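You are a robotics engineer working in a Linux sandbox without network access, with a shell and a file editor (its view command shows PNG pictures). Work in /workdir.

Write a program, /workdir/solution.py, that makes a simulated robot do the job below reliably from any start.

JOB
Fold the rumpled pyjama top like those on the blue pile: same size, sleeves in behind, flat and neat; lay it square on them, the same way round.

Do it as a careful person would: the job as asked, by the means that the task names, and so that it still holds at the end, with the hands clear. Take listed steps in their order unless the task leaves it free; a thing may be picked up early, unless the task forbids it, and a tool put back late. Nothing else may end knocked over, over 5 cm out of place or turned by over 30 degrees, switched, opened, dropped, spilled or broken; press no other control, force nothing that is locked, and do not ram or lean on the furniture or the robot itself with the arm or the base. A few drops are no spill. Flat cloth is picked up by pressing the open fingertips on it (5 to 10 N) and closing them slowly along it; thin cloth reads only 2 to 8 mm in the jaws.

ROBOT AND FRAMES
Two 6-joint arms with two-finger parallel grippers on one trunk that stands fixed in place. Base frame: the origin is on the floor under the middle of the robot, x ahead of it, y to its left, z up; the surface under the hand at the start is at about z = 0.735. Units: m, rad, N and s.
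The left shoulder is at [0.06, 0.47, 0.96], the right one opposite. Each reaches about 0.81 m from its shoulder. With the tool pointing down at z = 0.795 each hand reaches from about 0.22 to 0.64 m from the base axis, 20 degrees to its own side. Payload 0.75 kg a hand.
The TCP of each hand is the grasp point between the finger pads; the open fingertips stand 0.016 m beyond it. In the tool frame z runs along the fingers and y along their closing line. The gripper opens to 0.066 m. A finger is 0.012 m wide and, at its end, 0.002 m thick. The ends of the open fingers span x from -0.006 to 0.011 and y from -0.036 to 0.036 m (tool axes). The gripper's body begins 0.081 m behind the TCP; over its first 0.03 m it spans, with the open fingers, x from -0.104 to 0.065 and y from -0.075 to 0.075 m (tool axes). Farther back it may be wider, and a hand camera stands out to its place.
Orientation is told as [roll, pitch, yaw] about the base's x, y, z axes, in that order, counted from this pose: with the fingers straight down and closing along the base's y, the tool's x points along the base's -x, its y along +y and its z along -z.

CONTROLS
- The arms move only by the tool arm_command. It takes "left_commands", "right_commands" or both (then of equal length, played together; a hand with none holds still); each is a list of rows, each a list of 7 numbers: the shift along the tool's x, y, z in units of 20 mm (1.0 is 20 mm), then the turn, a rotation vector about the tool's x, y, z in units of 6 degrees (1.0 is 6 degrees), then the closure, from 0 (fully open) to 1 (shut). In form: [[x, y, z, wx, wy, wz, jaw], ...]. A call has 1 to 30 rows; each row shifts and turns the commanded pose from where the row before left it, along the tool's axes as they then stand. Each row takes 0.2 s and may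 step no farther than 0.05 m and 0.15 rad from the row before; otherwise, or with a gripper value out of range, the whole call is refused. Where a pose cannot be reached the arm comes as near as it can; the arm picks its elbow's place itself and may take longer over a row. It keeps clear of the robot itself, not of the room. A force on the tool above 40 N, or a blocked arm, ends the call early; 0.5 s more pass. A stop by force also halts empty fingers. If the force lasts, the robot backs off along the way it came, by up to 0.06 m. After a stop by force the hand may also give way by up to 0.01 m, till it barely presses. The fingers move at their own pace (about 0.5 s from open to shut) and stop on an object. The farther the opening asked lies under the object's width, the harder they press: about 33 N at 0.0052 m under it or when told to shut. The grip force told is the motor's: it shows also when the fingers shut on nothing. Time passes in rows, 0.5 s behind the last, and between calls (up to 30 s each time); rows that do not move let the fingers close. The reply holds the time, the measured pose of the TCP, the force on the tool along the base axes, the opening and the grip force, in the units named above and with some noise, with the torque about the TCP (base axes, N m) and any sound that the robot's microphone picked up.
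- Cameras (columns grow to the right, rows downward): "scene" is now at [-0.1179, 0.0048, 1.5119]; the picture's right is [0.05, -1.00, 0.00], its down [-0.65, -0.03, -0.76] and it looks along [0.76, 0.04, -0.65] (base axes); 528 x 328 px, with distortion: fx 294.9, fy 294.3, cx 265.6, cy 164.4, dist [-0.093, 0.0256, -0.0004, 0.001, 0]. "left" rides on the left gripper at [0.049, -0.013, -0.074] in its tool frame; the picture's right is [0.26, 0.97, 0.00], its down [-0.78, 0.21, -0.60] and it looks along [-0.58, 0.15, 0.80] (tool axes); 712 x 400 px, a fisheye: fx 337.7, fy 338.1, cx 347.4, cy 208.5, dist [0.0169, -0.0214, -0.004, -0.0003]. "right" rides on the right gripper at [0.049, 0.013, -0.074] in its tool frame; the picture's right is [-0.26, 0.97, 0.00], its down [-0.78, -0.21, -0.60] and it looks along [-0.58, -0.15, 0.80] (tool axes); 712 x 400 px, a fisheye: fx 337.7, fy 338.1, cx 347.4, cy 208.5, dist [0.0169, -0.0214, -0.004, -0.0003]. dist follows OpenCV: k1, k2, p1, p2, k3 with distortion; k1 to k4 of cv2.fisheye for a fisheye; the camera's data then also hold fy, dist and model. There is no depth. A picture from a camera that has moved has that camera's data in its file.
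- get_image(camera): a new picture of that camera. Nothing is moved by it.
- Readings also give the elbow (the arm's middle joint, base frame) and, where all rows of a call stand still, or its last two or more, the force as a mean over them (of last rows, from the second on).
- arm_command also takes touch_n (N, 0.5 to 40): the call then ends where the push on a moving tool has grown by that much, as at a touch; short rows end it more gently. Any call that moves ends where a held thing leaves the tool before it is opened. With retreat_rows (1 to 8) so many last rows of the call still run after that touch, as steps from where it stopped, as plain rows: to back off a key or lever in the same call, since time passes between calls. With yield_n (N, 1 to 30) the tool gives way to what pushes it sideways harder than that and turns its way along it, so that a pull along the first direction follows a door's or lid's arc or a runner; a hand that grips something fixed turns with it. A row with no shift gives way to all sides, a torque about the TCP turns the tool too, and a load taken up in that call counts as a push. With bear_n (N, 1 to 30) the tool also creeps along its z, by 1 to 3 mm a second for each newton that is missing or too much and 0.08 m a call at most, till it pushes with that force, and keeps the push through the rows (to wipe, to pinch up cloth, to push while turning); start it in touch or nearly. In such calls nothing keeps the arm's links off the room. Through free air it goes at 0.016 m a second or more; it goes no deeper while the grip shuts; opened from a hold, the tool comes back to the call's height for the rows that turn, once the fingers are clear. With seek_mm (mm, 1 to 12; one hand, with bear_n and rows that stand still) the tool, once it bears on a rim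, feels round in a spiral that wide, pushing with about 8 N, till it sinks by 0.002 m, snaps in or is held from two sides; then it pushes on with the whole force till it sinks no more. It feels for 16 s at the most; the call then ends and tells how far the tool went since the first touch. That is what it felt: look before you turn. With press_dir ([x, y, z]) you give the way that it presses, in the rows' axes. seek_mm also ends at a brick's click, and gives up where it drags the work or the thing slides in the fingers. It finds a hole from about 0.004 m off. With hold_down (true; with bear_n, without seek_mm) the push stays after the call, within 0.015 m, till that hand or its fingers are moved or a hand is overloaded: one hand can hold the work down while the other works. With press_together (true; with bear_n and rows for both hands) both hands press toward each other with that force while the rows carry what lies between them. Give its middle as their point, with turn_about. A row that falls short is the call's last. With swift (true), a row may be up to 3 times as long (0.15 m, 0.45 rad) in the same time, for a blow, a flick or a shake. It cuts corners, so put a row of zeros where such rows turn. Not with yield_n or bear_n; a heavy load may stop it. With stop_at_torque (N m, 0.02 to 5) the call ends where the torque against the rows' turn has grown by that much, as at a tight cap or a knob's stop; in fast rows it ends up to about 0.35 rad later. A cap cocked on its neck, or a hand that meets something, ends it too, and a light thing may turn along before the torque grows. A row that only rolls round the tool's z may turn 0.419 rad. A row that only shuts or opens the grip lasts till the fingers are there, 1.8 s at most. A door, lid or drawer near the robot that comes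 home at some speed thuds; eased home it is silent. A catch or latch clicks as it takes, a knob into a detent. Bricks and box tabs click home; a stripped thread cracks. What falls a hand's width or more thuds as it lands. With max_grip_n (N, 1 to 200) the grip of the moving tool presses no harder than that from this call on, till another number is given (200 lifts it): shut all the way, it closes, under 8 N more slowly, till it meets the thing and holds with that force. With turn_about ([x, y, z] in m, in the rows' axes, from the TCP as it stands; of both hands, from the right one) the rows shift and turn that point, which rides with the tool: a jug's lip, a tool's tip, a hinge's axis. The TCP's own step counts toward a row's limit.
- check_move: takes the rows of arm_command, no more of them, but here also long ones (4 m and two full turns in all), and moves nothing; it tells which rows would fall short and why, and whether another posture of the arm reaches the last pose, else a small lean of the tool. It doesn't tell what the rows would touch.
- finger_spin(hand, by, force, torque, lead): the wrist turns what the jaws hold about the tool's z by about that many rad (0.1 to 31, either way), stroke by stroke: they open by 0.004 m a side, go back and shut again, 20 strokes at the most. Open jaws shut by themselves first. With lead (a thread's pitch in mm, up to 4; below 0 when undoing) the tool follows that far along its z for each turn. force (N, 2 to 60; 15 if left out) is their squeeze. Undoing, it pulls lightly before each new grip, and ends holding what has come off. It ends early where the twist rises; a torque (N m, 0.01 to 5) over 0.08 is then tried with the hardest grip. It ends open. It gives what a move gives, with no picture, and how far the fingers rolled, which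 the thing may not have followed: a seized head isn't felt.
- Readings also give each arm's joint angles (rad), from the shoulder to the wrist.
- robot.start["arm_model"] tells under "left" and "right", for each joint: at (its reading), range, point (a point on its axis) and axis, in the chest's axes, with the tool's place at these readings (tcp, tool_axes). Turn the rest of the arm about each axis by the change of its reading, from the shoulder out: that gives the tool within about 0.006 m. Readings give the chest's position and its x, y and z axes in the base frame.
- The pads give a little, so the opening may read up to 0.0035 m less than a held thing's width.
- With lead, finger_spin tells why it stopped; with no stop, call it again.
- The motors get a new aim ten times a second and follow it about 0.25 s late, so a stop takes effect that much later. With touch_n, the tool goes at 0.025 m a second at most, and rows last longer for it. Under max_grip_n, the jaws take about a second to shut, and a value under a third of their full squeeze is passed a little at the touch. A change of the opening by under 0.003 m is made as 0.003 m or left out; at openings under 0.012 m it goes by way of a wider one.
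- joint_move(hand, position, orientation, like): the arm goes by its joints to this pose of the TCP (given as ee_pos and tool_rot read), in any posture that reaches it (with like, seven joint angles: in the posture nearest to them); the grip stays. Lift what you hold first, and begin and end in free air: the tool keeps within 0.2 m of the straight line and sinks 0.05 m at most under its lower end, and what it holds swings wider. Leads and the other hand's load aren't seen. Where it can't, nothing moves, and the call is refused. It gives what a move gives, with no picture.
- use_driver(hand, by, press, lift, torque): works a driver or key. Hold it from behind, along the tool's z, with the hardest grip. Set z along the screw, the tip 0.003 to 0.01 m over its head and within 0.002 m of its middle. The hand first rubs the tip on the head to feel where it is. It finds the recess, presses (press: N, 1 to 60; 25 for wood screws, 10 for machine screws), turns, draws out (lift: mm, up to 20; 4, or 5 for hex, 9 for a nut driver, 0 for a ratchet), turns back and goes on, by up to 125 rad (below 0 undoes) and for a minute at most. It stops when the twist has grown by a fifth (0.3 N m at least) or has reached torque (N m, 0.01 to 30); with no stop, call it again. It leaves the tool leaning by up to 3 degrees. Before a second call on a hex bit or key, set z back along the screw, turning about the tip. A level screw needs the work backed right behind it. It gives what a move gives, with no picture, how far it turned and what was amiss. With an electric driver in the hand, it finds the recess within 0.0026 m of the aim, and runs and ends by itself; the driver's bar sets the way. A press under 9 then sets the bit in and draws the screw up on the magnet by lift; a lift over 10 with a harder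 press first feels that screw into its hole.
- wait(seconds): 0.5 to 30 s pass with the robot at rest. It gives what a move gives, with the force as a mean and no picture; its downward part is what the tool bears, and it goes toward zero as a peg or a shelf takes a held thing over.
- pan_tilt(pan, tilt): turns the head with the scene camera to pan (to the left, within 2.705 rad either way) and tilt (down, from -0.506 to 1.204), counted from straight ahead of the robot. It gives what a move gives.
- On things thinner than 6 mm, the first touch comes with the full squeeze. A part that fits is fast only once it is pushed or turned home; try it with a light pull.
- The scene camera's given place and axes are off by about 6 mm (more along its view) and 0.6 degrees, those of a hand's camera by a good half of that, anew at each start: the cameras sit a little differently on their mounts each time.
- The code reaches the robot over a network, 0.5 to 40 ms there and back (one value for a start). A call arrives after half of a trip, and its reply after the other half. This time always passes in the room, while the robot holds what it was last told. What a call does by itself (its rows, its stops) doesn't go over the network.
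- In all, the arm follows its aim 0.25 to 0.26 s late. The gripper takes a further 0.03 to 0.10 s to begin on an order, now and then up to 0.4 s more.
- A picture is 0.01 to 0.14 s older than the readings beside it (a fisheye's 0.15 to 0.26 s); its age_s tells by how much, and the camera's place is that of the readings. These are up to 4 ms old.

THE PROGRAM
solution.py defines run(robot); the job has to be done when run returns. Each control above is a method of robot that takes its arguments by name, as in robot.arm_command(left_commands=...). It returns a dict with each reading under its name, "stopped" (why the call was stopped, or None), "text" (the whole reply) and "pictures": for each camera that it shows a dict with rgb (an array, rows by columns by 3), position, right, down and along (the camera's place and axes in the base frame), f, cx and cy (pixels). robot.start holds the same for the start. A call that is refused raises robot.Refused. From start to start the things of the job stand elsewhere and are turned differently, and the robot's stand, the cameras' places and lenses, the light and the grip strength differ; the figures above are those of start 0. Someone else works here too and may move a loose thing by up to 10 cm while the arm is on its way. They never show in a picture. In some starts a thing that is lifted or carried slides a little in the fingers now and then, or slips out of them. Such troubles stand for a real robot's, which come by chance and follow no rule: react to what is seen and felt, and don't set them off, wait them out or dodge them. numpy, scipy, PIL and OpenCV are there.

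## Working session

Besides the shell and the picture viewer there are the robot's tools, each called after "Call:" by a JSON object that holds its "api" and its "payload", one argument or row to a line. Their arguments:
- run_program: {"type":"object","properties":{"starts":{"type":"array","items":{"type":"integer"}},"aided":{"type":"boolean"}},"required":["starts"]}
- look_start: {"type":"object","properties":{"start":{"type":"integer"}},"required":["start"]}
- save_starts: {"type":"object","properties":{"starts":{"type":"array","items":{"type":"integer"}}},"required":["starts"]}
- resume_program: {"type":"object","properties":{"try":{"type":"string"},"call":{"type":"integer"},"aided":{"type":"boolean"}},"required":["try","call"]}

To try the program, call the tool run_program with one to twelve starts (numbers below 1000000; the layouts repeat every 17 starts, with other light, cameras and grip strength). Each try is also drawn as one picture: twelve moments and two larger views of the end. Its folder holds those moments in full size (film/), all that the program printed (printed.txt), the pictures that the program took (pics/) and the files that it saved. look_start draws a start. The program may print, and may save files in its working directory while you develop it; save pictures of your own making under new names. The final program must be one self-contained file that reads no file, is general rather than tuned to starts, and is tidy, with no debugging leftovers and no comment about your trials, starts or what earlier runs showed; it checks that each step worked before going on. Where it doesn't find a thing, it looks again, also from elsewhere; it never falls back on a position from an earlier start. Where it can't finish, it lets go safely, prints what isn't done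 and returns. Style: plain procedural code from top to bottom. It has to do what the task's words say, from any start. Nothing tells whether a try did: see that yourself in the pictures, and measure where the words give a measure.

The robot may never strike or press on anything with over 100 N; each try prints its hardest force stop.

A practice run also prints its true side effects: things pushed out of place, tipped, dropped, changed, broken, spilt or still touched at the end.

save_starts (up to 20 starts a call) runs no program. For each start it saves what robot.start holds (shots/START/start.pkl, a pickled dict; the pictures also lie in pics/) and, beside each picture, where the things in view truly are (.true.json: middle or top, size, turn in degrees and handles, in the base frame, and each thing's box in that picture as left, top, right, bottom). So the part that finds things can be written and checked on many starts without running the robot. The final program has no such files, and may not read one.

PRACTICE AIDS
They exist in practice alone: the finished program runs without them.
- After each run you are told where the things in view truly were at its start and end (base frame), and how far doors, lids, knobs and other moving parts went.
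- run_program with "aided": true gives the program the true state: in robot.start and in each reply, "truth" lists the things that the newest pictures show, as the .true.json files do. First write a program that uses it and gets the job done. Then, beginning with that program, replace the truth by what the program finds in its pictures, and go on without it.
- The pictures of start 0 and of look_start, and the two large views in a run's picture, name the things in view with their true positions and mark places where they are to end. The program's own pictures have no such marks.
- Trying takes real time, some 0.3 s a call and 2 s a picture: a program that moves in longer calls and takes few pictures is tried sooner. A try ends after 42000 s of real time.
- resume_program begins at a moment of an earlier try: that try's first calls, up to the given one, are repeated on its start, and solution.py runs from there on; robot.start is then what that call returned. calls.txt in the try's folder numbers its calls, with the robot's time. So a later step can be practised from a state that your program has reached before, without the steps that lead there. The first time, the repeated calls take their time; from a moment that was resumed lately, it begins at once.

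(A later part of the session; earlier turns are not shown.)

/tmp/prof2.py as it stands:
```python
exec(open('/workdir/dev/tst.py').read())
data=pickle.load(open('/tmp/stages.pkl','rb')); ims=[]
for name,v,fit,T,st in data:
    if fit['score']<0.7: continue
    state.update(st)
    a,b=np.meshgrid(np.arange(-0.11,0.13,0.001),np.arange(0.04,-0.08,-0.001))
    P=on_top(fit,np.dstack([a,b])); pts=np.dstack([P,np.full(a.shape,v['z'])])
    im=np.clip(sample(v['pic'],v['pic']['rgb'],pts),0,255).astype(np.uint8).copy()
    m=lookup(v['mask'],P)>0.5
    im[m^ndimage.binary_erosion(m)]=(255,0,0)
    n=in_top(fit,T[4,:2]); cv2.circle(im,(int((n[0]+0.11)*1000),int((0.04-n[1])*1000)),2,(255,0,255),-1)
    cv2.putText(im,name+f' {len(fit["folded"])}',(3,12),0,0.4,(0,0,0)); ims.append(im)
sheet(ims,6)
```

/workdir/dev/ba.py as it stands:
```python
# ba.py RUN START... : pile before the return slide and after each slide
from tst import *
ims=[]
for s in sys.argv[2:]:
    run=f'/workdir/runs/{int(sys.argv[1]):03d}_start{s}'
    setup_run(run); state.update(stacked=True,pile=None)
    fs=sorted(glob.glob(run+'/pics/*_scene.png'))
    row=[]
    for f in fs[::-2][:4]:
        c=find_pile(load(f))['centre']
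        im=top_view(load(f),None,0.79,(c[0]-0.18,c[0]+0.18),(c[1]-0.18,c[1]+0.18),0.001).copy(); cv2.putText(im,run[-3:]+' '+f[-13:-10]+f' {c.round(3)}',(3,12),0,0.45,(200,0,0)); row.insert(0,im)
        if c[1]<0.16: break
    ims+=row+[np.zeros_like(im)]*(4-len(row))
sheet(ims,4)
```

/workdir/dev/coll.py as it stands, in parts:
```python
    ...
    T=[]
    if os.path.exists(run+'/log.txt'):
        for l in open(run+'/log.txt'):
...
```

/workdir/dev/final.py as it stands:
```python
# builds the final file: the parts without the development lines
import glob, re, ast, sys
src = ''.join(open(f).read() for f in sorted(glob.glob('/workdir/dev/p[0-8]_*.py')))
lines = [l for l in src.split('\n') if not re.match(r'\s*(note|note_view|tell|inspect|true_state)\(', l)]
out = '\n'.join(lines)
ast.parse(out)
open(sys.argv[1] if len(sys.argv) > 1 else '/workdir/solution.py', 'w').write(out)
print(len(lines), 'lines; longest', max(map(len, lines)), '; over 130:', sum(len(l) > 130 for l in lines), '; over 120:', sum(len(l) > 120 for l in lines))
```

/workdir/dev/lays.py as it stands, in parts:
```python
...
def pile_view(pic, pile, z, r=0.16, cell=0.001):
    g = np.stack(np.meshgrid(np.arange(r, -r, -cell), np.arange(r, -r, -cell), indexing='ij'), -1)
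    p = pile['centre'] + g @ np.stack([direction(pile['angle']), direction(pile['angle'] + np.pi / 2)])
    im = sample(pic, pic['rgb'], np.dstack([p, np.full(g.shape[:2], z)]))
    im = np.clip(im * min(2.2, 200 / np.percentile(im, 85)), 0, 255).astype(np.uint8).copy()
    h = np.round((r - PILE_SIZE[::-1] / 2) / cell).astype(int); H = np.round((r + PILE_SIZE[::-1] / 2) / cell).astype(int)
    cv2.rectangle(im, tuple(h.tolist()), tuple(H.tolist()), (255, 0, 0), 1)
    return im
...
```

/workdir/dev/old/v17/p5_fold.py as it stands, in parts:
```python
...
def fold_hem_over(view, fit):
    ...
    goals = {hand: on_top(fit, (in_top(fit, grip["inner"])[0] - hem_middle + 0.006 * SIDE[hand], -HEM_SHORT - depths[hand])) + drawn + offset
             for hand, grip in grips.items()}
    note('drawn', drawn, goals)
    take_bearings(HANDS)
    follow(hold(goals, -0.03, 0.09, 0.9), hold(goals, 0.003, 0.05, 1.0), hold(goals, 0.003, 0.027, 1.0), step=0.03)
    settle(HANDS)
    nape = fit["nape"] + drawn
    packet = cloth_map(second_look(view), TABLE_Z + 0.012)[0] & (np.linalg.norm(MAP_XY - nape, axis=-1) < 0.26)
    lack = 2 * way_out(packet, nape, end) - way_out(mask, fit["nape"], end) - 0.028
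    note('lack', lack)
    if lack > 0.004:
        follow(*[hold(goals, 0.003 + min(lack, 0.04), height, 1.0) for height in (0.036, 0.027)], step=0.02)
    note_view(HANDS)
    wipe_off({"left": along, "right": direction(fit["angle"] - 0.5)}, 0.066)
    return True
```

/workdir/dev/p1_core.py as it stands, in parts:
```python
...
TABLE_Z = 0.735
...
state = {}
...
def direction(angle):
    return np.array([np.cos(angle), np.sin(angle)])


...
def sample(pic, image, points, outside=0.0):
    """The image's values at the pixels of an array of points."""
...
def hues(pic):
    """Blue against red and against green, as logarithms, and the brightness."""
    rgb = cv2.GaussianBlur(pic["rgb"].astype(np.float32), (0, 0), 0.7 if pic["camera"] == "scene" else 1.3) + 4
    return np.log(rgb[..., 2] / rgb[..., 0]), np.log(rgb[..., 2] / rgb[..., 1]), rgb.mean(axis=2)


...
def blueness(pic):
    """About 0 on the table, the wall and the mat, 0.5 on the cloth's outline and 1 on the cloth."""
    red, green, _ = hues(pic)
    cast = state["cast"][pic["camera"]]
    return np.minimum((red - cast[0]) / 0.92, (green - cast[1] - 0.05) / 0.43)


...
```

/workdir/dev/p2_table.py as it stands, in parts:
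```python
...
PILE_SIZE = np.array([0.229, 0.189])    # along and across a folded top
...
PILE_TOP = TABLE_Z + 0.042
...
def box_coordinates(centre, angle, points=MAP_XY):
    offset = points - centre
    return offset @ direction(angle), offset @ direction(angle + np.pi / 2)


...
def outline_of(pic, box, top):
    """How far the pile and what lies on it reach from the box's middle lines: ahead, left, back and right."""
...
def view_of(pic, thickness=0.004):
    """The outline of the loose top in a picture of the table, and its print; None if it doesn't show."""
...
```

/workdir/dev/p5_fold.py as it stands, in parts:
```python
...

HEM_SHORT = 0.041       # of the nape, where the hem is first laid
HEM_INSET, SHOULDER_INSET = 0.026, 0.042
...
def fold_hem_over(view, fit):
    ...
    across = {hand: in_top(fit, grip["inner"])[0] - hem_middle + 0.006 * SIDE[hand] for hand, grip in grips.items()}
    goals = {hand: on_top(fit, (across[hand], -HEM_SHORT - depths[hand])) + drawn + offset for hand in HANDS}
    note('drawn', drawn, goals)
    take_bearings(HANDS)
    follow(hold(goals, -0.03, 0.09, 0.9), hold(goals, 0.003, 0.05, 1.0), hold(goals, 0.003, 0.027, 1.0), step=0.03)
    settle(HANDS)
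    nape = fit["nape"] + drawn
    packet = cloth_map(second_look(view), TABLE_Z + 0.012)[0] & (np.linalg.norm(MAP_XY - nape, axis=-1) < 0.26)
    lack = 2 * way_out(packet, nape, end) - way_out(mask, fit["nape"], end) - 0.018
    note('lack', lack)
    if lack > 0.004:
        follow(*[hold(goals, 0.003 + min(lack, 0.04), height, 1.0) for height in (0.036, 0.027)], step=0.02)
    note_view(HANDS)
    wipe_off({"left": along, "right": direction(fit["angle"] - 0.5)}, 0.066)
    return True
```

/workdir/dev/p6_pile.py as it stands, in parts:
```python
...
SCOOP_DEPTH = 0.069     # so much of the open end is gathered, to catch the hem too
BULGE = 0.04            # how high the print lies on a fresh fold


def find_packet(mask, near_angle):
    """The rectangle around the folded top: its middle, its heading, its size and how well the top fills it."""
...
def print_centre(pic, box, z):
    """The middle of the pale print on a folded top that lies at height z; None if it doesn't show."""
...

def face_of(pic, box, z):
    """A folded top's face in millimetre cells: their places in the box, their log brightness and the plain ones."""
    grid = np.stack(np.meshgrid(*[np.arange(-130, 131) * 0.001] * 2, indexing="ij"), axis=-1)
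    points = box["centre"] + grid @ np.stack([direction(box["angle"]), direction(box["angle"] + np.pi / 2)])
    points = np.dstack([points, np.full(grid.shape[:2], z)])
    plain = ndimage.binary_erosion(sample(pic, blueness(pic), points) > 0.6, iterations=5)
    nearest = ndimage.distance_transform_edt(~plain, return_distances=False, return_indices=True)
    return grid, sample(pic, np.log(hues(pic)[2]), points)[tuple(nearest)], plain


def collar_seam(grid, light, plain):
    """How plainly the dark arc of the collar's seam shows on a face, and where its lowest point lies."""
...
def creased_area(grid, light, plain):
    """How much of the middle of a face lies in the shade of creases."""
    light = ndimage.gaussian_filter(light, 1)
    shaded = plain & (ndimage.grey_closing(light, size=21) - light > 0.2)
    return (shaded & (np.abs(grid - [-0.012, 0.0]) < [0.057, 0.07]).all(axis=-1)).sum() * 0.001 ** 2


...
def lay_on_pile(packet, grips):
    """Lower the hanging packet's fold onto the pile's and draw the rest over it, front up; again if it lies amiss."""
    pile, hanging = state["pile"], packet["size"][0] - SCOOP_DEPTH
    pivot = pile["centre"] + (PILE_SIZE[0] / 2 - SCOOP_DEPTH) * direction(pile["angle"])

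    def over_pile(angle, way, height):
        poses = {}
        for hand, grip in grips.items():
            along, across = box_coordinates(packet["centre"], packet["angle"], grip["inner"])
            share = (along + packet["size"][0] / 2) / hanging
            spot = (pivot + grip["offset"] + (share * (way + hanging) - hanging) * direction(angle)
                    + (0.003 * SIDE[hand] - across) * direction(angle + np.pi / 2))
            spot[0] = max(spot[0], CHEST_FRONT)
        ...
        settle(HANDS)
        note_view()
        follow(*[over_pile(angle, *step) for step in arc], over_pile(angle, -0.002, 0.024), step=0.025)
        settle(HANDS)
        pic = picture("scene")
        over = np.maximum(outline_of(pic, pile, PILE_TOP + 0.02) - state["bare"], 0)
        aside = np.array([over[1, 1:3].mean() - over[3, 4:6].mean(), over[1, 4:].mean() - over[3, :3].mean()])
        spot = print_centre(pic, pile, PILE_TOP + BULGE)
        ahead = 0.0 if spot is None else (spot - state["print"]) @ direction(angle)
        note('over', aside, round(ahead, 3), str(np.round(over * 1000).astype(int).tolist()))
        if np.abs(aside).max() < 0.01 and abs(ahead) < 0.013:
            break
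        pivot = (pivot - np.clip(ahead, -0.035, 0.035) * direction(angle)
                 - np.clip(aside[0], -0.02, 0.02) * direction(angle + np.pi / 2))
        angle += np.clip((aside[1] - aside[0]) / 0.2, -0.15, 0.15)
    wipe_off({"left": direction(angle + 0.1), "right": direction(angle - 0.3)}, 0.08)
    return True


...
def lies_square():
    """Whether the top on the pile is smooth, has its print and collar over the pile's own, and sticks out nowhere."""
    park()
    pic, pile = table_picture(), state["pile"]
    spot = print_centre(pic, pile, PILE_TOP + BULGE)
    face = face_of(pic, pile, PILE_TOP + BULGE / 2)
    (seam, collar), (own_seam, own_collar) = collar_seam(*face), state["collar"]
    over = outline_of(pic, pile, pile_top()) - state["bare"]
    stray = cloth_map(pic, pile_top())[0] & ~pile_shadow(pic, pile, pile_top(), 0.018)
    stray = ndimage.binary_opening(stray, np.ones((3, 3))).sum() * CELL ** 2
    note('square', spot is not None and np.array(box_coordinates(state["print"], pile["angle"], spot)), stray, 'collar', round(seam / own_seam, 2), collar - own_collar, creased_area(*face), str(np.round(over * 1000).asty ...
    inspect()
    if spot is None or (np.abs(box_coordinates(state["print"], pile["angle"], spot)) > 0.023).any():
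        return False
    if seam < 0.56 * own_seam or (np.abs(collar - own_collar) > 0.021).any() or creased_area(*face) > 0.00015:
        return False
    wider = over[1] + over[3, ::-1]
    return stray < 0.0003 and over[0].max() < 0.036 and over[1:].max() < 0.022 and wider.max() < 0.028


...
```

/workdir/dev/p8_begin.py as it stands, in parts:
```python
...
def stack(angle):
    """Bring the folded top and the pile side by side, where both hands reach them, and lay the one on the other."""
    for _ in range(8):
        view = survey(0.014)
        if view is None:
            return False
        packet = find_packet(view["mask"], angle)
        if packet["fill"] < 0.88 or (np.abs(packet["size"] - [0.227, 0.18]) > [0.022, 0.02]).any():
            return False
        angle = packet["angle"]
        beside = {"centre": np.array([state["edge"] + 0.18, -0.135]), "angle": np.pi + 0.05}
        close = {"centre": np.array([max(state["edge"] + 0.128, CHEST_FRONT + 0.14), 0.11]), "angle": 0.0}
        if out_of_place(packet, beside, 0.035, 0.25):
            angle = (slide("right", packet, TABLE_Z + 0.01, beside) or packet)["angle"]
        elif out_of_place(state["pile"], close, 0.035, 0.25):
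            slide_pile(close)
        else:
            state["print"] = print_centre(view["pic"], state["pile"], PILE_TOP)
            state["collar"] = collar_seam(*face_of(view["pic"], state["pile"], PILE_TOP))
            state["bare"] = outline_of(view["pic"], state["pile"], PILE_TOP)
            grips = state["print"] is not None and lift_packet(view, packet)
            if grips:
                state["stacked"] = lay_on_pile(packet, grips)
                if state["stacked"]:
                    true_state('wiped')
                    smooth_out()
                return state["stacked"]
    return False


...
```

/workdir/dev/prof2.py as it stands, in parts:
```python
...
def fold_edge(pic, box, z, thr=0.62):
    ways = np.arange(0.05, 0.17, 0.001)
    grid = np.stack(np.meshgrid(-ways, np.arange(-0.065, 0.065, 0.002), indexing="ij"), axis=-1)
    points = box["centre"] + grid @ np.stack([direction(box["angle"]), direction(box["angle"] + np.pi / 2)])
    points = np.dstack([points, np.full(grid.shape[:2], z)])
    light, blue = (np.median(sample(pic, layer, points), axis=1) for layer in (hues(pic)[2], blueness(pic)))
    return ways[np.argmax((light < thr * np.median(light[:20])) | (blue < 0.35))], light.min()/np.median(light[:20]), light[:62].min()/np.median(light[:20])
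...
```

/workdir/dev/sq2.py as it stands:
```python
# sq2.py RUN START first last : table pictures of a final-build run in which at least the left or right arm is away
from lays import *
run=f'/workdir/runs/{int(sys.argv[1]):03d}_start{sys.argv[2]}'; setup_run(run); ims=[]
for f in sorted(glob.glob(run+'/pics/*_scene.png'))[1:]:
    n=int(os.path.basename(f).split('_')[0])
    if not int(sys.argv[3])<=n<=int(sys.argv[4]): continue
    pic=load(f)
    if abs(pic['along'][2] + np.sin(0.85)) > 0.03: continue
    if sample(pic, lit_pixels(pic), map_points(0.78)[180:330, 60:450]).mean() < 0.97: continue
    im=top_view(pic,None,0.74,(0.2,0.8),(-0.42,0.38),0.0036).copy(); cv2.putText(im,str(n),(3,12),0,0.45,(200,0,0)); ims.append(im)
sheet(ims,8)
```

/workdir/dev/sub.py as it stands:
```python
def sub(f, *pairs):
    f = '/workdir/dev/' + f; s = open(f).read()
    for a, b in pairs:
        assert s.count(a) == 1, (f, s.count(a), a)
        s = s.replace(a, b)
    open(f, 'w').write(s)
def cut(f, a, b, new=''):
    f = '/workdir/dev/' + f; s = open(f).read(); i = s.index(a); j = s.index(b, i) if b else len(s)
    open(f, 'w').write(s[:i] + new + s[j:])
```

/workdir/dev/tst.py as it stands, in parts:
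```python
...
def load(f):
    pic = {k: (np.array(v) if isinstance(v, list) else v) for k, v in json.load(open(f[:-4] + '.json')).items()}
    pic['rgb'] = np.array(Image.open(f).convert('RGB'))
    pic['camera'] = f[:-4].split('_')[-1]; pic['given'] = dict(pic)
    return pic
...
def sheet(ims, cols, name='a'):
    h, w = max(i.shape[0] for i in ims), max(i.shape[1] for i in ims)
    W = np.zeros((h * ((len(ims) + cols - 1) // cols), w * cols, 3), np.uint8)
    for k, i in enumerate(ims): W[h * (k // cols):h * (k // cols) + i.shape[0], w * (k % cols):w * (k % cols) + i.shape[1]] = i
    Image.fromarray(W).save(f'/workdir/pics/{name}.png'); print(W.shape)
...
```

View /workdir/pics/a.png

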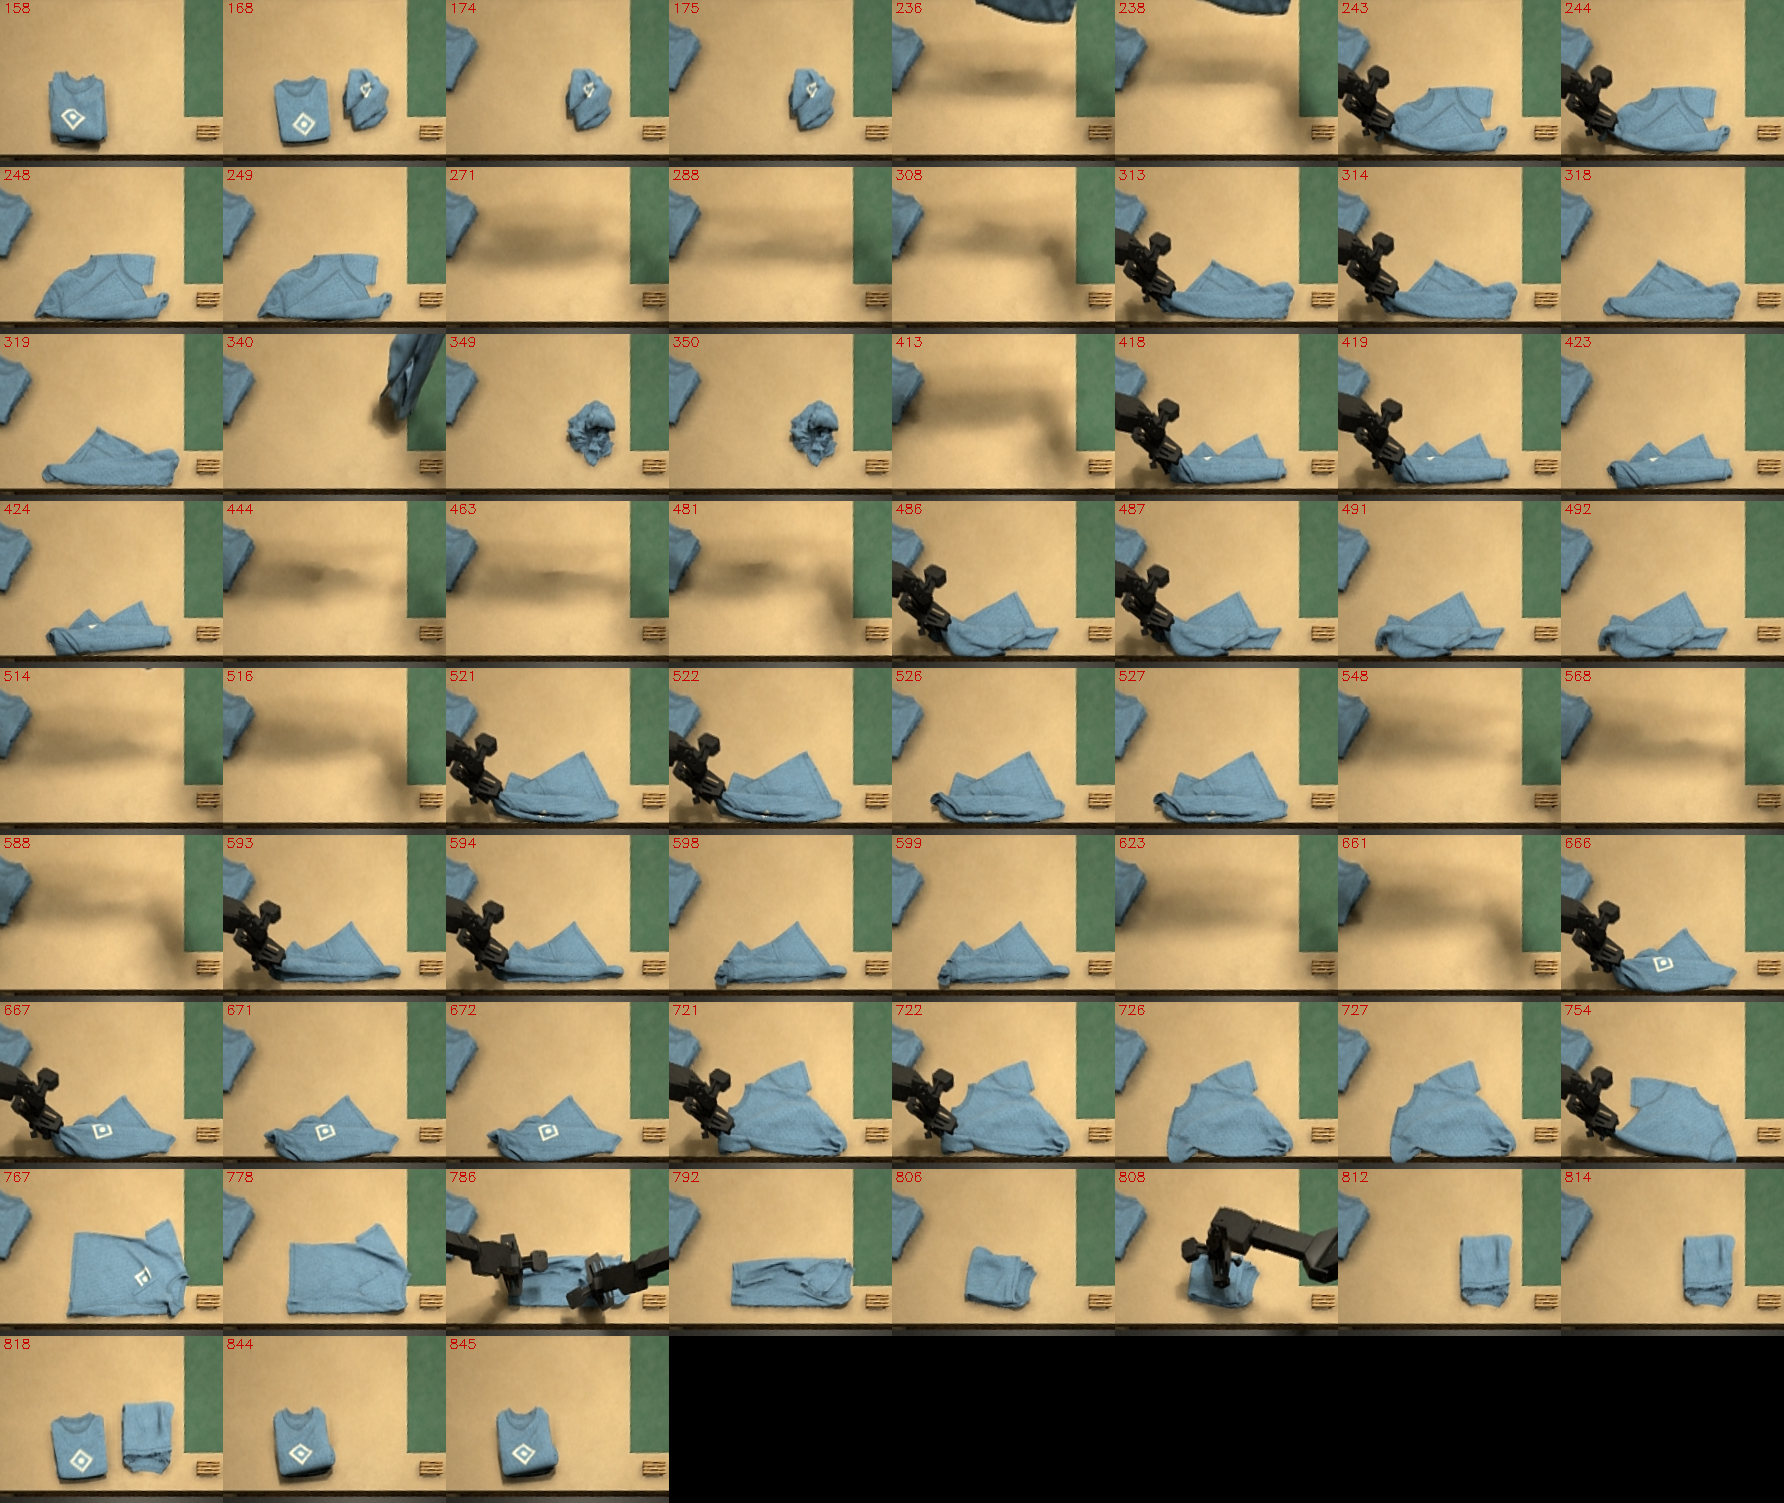

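```bash
cd /workdir/dev; cat > len2.py <<'EOF'
exec(open('prof2.py').read().split('R=[]')[0])
R=[];ims=[]
for d in D:
    if d['run'] not in (49,51,52): continue
    state['cast']=d['cast']; pile=d['pile']; s,k=d['name'].split('.'); run=f"/workdir/runs/{d['run']:03d}_start{s}"
    b=fold_edge(d['a'],pile,PILE_TOP)[0]*1000; c=fold_edge(d['pic'],pile,PILE_TOP+0.02)[0]*1000
    lack=np.nan
    if os.path.exists(run+'/log.txt'):
        L=[];last=None
        for l in open(run+'/log.txt'):
            if ' lack ' in l: last=float(l.split()[-1])*1000
            if ' square ' in l: L.append(last)
        lack=L[int(k)]
    state.update(pile=pile,stacked=False); v=view_of(d['a'],0.014); p=find_packet(v['mask'],np.pi)
    R.append((c-b+d['over'][0].mean(),c-b+d['collar'][0],lack,*(p['size']*1000),d['name'],p,d))
R.sort(key=lambda r:r[0])
for r in R:
    d=r[7]; o=d['over']
    print(r[5],np.round(r[:5]),'| print',d['print'].round(),'col',d['collar'].round(),round(d['seam'],2),'cr',round(d['crease']),'L',round(o[1].max()),'R',round(o[3].max()),'W',round((o[1]+o[3,::-1]).max()))
A=np.array([r[:5] for r in R]); ok=~np.isnan(A[:,2]); print(np.corrcoef(A[ok].T).round(2), np.nanmean(A,0), np.nanstd(A,0))
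for r in R[:7]+R[-7:]:
    im=pile_view(r[7]['a'],r[6],TABLE_Z+0.015,0.15,0.0013); cv2.putText(im,f'{r[5]} {r[0]:.0f}',(3,12),0,0.45,(200,0,0)); ims.append(im)
    ims.append(pile_view(r[7]['pic'],r[7]['pile'],PILE_TOP+0.015,0.15,0.0013))
sheet(ims[0:14:2]+ims[1:14:2]+ims[14::2]+ims[15::2],7)
EOF
python3 len2.py
```

```text
137.0 [-18. -19.   3. 228. 179.] | print [-5.  2.] col [-1. -1.] 0.64 cr 0 L 5 R 8 W 6
148.0 [-16. -27.  17. 226. 178.] | print [-6. -1.] col [-8.  8.] 0.94 cr 491 L 13 R 11 W 22
187.0 [-13. -17.  nan 224. 169.] | print [-1. -1.] col [-3.  1.] 0.85 cr 0 L -1 R 6 W 4
192.0 [-13. -21.  nan 214. 177.] | print [ 2. 13.] col [ 6. 12.] 0.77 cr 0 L 10 R 7 W 12
181.0 [-11. -20.  -1. 224. 169.] | print [-15.   0.] col [-14.  13.] 0.8 cr 0 L -2 R 8 W 5
146.0 [-11. -21. -17. 222. 173.] | print [-1. 12.] col [-4.  0.] 0.94 cr 0 L 14 R 0 W 14
184.0 [ -9. -18.  nan 225. 176.] | print [ 1. 15.] col [-1.  9.] 0.92 cr 0 L 9 R 2 W 10
185.1 [ -8. -19.  nan 235. 172.] | print [0. 8.] col [-4.  6.] 0.86 cr 0 L 0 R 15 W 15
179.0 [ -8. -10.  12. 231. 169.] | print [ 2. 10.] col [ 3. 24.] 0.74 cr 0 L 6 R 5 W 5
182.0 [ -8.  -6.   8. 220. 169.] | print [4. 4.] col [13.  1.] 0.86 cr 0 L 0 R 4 W 1
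149.0 [ -8. -12.   3. 220. 173.] | print [3. 5.] col [5. 8.] 0.86 cr 0 L 4 R 6 W 8
194.0 [ -8. -16.  nan 225. 181.] | print [-8. 29.] col [-12.  -1.] 0.63 cr 2 L 12 R 18 W 28
172.0 [ -8. -23.   3. 227. 180.] | print [-7. -0.] col [-11. -13.] 0.92 cr 0 L 3 R 9 W 12
179.1 [ -7. -18.   7. 230. 171.] | print [-8. 20.] col [-8. 18.] 0.86 cr 0 L 8 R 2 W 9
174.0 [ -6. -22. -10. 216. 187.] | print [-8. 16.] col [-9.  3.] 0.92 cr 0 L 19 R 8 W 20
194.1 [ -6. -13.  nan 210. 190.] | print [ 7. -8.] col [  3. -20.] 0.68 cr 165 L 10 R 16 W 26
173.0 [ -6. -16.   2. 218. 176.] | print [-8.  1.] col [ -9. -18.] 0.86 cr 0 L 7 R 0 W 7
175.0 [ -6. -15. -16. 216. 175.] | print [-1. 12.] col [ 6. -6.] 0.67 cr 0 L 7 R 4 W 12
136.0 [ -5.  -5.  13. 218. 174.] | print [-11.  20.] col [-2. -3.] 0.86 cr 0 L 10 R 10 W 16
189.0 [ -3. -17.  nan 222. 182.] | print [-6. -6.] col [ -4. -17.] 0.96 cr 0 L 4 R 15 W 18
193.1 [ -3. -19.  nan 234. 181.] | print [-16. -16.] col [-17. -18.] 0.91 cr 0 L 3 R 10 W 10
176.0 [ -2. -10.   3. 227. 178.] | print [ -1. -11.] col [ -1. -10.] 0.82 cr 0 L 5 R 10 W 8
188.0 [ -1. -10.  nan 222. 177.] | print [-6. 21.] col [-3.  7.] 0.79 cr 0 L 5 R 8 W 9
178.0 [ -0. -10.  20. 227. 176.] | print [ 3. -3.] col [8. 5.] 0.83 cr 0 L 10 R 2 W 10
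193.0 [ -0. -14.  nan 227. 196.] | print [ -5. -13.] col [  0. -30.] 0.7 cr 0 L 12 R 17 W 25
185.0 [  1.  -7.  nan 229. 179.] | print [-2. 24.] col [-5. -7.] 0.8 cr 0 L 12 R -1 W 11
141.0 [  1.  -3.  15. 235. 182.] | print [-5.  1.] col [ 4. -8.] 0.88 cr 0 L 12 R 13 W 20
183.0 [  2.  -3.  -2. 220. 173.] | print [-6.  1.] col [6. 0.] 0.79 cr 0 L 8 R 0 W 6
150.0 [  2.  -6.  10. 222. 171.] | print [1. 4.] col [3. 5.] 0.89 cr 0 L 4 R 6 W 6
139.0 [  2.  -4.   4. 228. 173.] | print [-4. -3.] col [  8. -25.] 0.72 cr 127 L 9 R 2 W 9
140.0 [  4.  -5.  -4. 216. 182.] | print [ 7. -2.] col [18.  3.] 0.65 cr 0 L 12 R 3 W 10
190.0 [  4.  -2.  nan 228. 186.] | print [-3.  7.] col [ 3. -6.] 0.73 cr 0 L 8 R 9 W 18
186.0 [  4.  -6.  nan 222. 178.] | print [-2. -5.] col [3. 2.] 0.75 cr 0 L 11 R 6 W 12
140.1 [  5.   3.  -5. 224. 180.] | print [6. 7.] col [19.  8.] 0.75 cr 0 L 10 R 2 W 7
195.0 [  5.  -6.  nan 231. 180.] | print [-7.  6.] col [ -2. -18.] 0.77 cr 0 L 13 R 2 W 13
177.0 [  5.   6.   6. 222. 182.] | print [ 7. 27.] col [18. -3.] 0.71 cr 0 L 6 R 10 W 12
144.0 [  6.  -5.  11. 232. 175.] | print [-4. 17.] col [-6.  5.] 0.85 cr 0 L 8 R 2 W 8
191.0 [  7.  -1.  nan 226. 179.] | print [4. 8.] col [11. 11.] 0.65 cr 0 L 7 R 1 W 6
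180.0 [  7.  -4.  12. 232. 177.] | print [-7.  1.] col [-6. -9.] 0.92 cr 0 L 6 R 9 W 13
152.0 [  9. -10.   8. 227. 176.] | print [0. 5.] col [ 4. 18.] 0.93 cr 0 L 10 R 1 W 7
143.0 [ 13.   6.  19. 234. 186.] | print [-6. 22.] col [ 0. 26.] 0.75 cr 0 L 19 R 4 W 16
[[1.   0.81 0.25 0.27 0.32]
 [0.81 1.   0.3  0.19 0.17]
 [0.25 0.3  1.   0.61 0.02]
 [0.27 0.19 0.61 1.   0.07]
 [0.32 0.17 0.02 0.07 1.  ]] [ -2.631 -10.854   4.666 224.846 177.701] [7.173 8.044 9.543 5.818 5.701]
(924, 1617, 3)
```

View /workdir/pics/a.png

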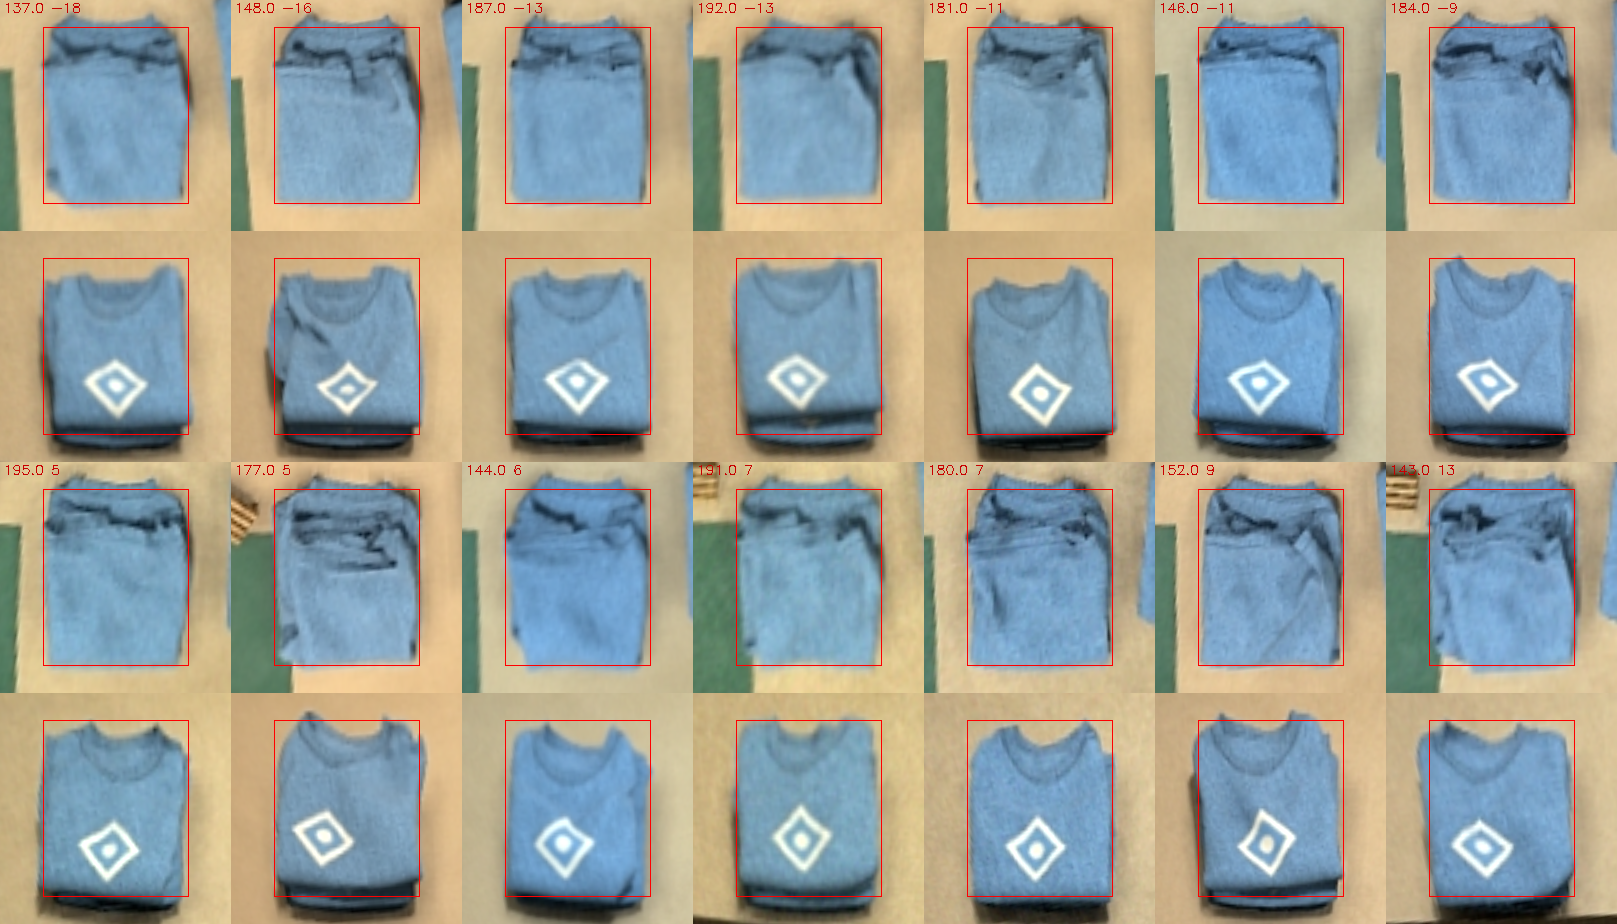

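```bash
cd /workdir/dev; cat > /tmp/e.py <<'EOF'
from sub import *
sub('p6_pile.py',
('''BULGE = 0.04            # how high the print lies on a fresh fold
''','''BULGE = 0.04            # how high the print lies on a fresh fold
FOLD_BACK = 0.108       # from the pile's middle to where a fresh fold should turn into its shade
'''),
('''def face_of(pic, box, z):
''','''def box_points(box, grid, z):
    """Places at height z of a grid that is given along and across a box."""
    points = box["centre"] + grid @ np.stack([direction(box["angle"]), direction(box["angle"] + np.pi / 2)])
    return np.dstack([points, np.full(grid.shape[:2], z)])


def fold_edge(pic, pile):
    """How far behind the pile's middle the lit face of the top on it ends."""
    ways = np.arange(0.05, 0.2, 0.001)
    grid = np.stack(np.meshgrid(-ways, np.arange(-0.065, 0.065, 0.002), indexing="ij"), axis=-1)
    points = box_points(pile, grid, PILE_TOP + BULGE / 2)
    light, blue = (np.median(sample(pic, layer, points), axis=1) for layer in (hues(pic)[2], blueness(pic)))
    return ways[np.argmax((light < 0.62 * np.median(light[:20])) | (blue < 0.35))]


def face_of(pic, box, z):
'''),
('''    points = box["centre"] + grid @ np.stack([direction(box["angle"]), direction(box["angle"] + np.pi / 2)])
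    points = np.dstack([points, np.full(grid.shape[:2], z)])
    plain''','''    points = box_points(box, grid, z)
    plain'''),
('''    pivot = pile["centre"] + (PILE_SIZE[0] / 2 - SCOOP_DEPTH) * direction(pile["angle"])
''','''    pivot = pile["centre"] + (PILE_SIZE[0] / 2 - SCOOP_DEPTH - 0.002) * direction(pile["angle"])
'''),
('''        ahead = 0.0 if spot is None else (spot - state["print"]) @ direction(angle)
''','''        ahead = FOLD_BACK - fold_edge(pic, pile)
        if spot is not None:
            ahead = (ahead + (spot - state["print"]) @ direction(angle)) / 2
'''),
('abs(ahead) < 0.013:','abs(ahead) < 0.008:'),
('np.clip(aside[0], -0.02, 0.02) * direction','np.clip(0.7 * aside[0], -0.018, 0.018) * direction'),
('angle += np.clip((aside[1] - aside[0]) / 0.2, -0.15, 0.15)','angle += np.clip((aside[1] - aside[0]) / 0.23, -0.15, 0.15)'),
('''(np.abs(box_coordinates(state["print"], pile["angle"], spot)) > 0.023).any():
        return False
''','''(np.abs(box_coordinates(state["print"], pile["angle"], spot)) > [0.023, 0.028]).any():
        return False
    if abs(fold_edge(pic, pile) - FOLD_BACK) > 0.019:
        return False
'''),
('creased_area(*face) > 0.00015','creased_area(*face) > 0.0001'),
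('wider.max() < 0.028','wider.max() < 0.024'),
('"""Whether the top on the pile is smooth, has its print and collar over the pile\'s own, and sticks out nowhere."""',
 '"""Whether the top on the pile is smooth, has print, fold and collar over the pile\'s, and sticks out nowhere."""'),
("stray, 'collar',","stray, 'fold', fold_edge(pic, pile), 'collar',"))
sub('p8_begin.py',('CHEST_FRONT + 0.14), 0.11]','CHEST_FRONT + 0.15), 0.11]'))
sub('p5_fold.py',('HEM_SHORT = 0.041','HEM_SHORT = 0.045'),('fit["nape"], end) - 0.018','fit["nape"], end) - 0.02'))
EOF
PYTHONPATH=. python3 /tmp/e.py; cat > ck2.py <<'EOF'
from lays import *
D=pickle.load(open('/tmp/coll.pkl','rb')); F=[]
tst.park=lambda:None; tst.inspect=lambda:None
for d in D:
    state['cast']=d['cast']; pile=d['pile']; a=d['a']
    state.update(pile=pile,stacked=False,print=print_centre(a,pile,PILE_TOP),collar=collar_seam(*face_of(a,pile,PILE_TOP)),bare=outline_of(a,pile,PILE_TOP))
    A=[round(500*(FOLD_BACK-fold_edge(p,pile)+(print_centre(p,pile,PILE_TOP+BULGE)-state['print'])@direction(pile['angle']))) for p in d['held']]
    state['stacked']=True; tst.table_picture=lambda:d['pic']
    print(d['name'],A,pile['centre'].round(3),'' if lies_square() else 'REJECT',end=' | ')
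    if d['run'] in (49,51,52) and A: F.append(A[0])
print(); print(np.median(F),np.mean(F),np.std(F))
EOF
python3 ck2.py
```

```text
120.0 [-35] [0.398 0.095] REJECT | 122.0 [-8] [0.408 0.121]  | 124.0 [-1, -1] [0.395 0.086]  | 126.0 [] [0.42  0.119] REJECT | 134.0 [1, -2] [0.405 0.095]  | 136.0 [2, -4] [0.404 0.103]  | 137.0 [5] [0.388 0.085]  | 139.0 [4] [0.405 0.108] REJECT | 140.0 [12] [0.435 0.089] REJECT | 140.1 [7] [0.436 0.09 ]  | 141.0 [-10, 0] [0.396 0.103]  | 143.0 [-1, -6] [0.41  0.072] REJECT | 144.0 [-1] [0.388 0.092]  | 146.0 [8] [0.403 0.092]  | 148.0 [6] [0.396 0.104] REJECT | 149.0 [9] [0.38  0.099]  | 150.0 [5] [0.387 0.089]  | 152.0 [-10, 4] [0.384 0.089]  | 155.0 [8] [0.403 0.116]  | 159.0 [-15, 0] [0.393 0.119] REJECT | 162.0 [7] [0.397 0.096]  | 164.0 [-5, 2, -3] [0.403 0.11 ] REJECT | 168.0 [-3, -9] [0.403 0.096] REJECT | 172.0 [6, 1] [0.393 0.093]  | 173.0 [1] [0.392 0.117]  | 174.0 [5, 6, 1] [0.434 0.099]  | 175.0 [10] [0.389 0.093]  | 176.0 [5] [0.374 0.119]  | 177.0 [4] [0.427 0.115]  | 178.0 [8] [0.381 0.099]  | 179.0 [7] [0.393 0.085] REJECT | 179.1 [1, -1] [0.387 0.087]  | 180.0 [-10, -5] [0.4   0.077]  | 181.0 [-6] [0.398 0.105]  | 182.0 [14] [0.381 0.111]  | 183.0 [7, 5] [0.382 0.114]  | 184.0 [8] [0.388 0.11 ]  | 185.0 [3] [0.393 0.092]  | 185.1 [6] [0.391 0.092]  | 186.0 [3] [0.38  0.093]  | 187.0 [6] [0.389 0.102]  | 188.0 [1, -1] [0.366 0.081]  | 189.0 [0, 5] [0.373 0.111]  | 190.0 [-1, -1] [0.402 0.102]  | 191.0 [6] [0.426 0.095]  | 192.0 [12] [0.376 0.077] REJECT | 193.0 [-14, 4] [0.395 0.105] REJECT | 193.1 [-8] [0.391 0.106]  | 194.0 [26, 4] [0.381 0.064] REJECT | 194.1 [17, 9] [0.407 0.095] REJECT | 195.0 [-4] [0.397 0.097]  | 
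5.0 3.6341463414634148 7.6181941959924115
```

```bash
cd /workdir/dev; sed -i 's/SCOOP_DEPTH - 0.002) \* direction/SCOOP_DEPTH - 0.004) * direction/' p6_pile.py; python3 final.py; python3 undef.py; mkdir -p old/v22; cp p[0-8]_*.py old/v22/; cp ../solution.py old/v22/final.py.txt; diff old/v21/final.py.txt ../solution.py
```

```text
1616 lines; longest 120 ; over 130: 0 ; over 120: 0
unused []
1017c1017
< HEM_SHORT = 0.041       # of the nape, where the hem is first laid
---
> HEM_SHORT = 0.045       # of the nape, where the hem is first laid
1222c1222
<     lack = 2 * way_out(packet, nape, end) - way_out(mask, fit["nape"], end) - 0.018
---
>     lack = 2 * way_out(packet, nape, end) - way_out(mask, fit["nape"], end) - 0.02
1235a1236
> FOLD_BACK = 0.108       # from the pile's middle to where a fresh fold should turn into its shade
1266a1268,1282
> def box_points(box, grid, z):
>     """Places at height z of a grid that is given along and across a box."""
>     points = box["centre"] + grid @ np.stack([direction(box["angle"]), direction(box["angle"] + np.pi / 2)])
>     return np.dstack([points, np.full(grid.shape[:2], z)])
> 
> 
> def fold_edge(pic, pile):
>     """How far behind the pile's middle the lit face of the top on it ends."""
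>     ways = np.arange(0.05, 0.2, 0.001)
>     grid = np.stack(np.meshgrid(-ways, np.arange(-0.065, 0.065, 0.002), indexing="ij"), axis=-1)
>     points = box_points(pile, grid, PILE_TOP + BULGE / 2)
>     light, blue = (np.median(sample(pic, layer, points), axis=1) for layer in (hues(pic)[2], blueness(pic)))
>     return ways[np.argmax((light < 0.62 * np.median(light[:20])) | (blue < 0.35))]
> 
> 
1270,1271c1286
<     points = box["centre"] + grid @ np.stack([direction(box["angle"]), direction(box["angle"] + np.pi / 2)])
<     points = np.dstack([points, np.full(grid.shape[:2], z)])
---
>     points = box_points(box, grid, z)
1398c1413
<     pivot = pile["centre"] + (PILE_SIZE[0] / 2 - SCOOP_DEPTH) * direction(pile["angle"])
---
>     pivot = pile["centre"] + (PILE_SIZE[0] / 2 - SCOOP_DEPTH - 0.004) * direction(pile["angle"])
1426,1427c1441,1444
<         ahead = 0.0 if spot is None else (spot - state["print"]) @ direction(angle)
<         if np.abs(aside).max() < 0.01 and abs(ahead) < 0.013:
---
>         ahead = FOLD_BACK - fold_edge(pic, pile)
>         if spot is not None:
>             ahead = (ahead + (spot - state["print"]) @ direction(angle)) / 2
>         if np.abs(aside).max() < 0.01 and abs(ahead) < 0.008:
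1430,1431c1447,1448
<                  - np.clip(aside[0], -0.02, 0.02) * direction(angle + np.pi / 2))
<         angle += np.clip((aside[1] - aside[0]) / 0.2, -0.15, 0.15)
---
>                  - np.clip(0.7 * aside[0], -0.018, 0.018) * direction(angle + np.pi / 2))
>         angle += np.clip((aside[1] - aside[0]) / 0.23, -0.15, 0.15)
1453c1470
<     """Whether the top on the pile is smooth, has its print and collar over the pile's own, and sticks out nowhere."""
---
>     """Whether the top on the pile is smooth, has print, fold and collar over the pile's, and sticks out nowhere."""
1462c1479,1481
<     if spot is None or (np.abs(box_coordinates(state["print"], pile["angle"], spot)) > 0.023).any():
---
>     if spot is None or (np.abs(box_coordinates(state["print"], pile["angle"], spot)) > [0.023, 0.028]).any():
>         return False
>     if abs(fold_edge(pic, pile) - FOLD_BACK) > 0.019:
1464c1483
<     if seam < 0.56 * own_seam or (np.abs(collar - own_collar) > 0.021).any() or creased_area(*face) > 0.00015:
---
>     if seam < 0.56 * own_seam or (np.abs(collar - own_collar) > 0.021).any() or creased_area(*face) > 0.0001:
1467c1486
<     return stray < 0.0003 and over[0].max() < 0.036 and over[1:].max() < 0.022 and wider.max() < 0.028
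---
>     return stray < 0.0003 and over[0].max() < 0.036 and over[1:].max() < 0.022 and wider.max() < 0.024
1547c1566
<         close = {"centre": np.array([max(state["edge"] + 0.128, CHEST_FRONT + 0.14), 0.11]), "angle": 0.0}
---
>         close = {"centre": np.array([max(state["edge"] + 0.128, CHEST_FRONT + 0.15), 0.11]), "angle": 0.0}
```

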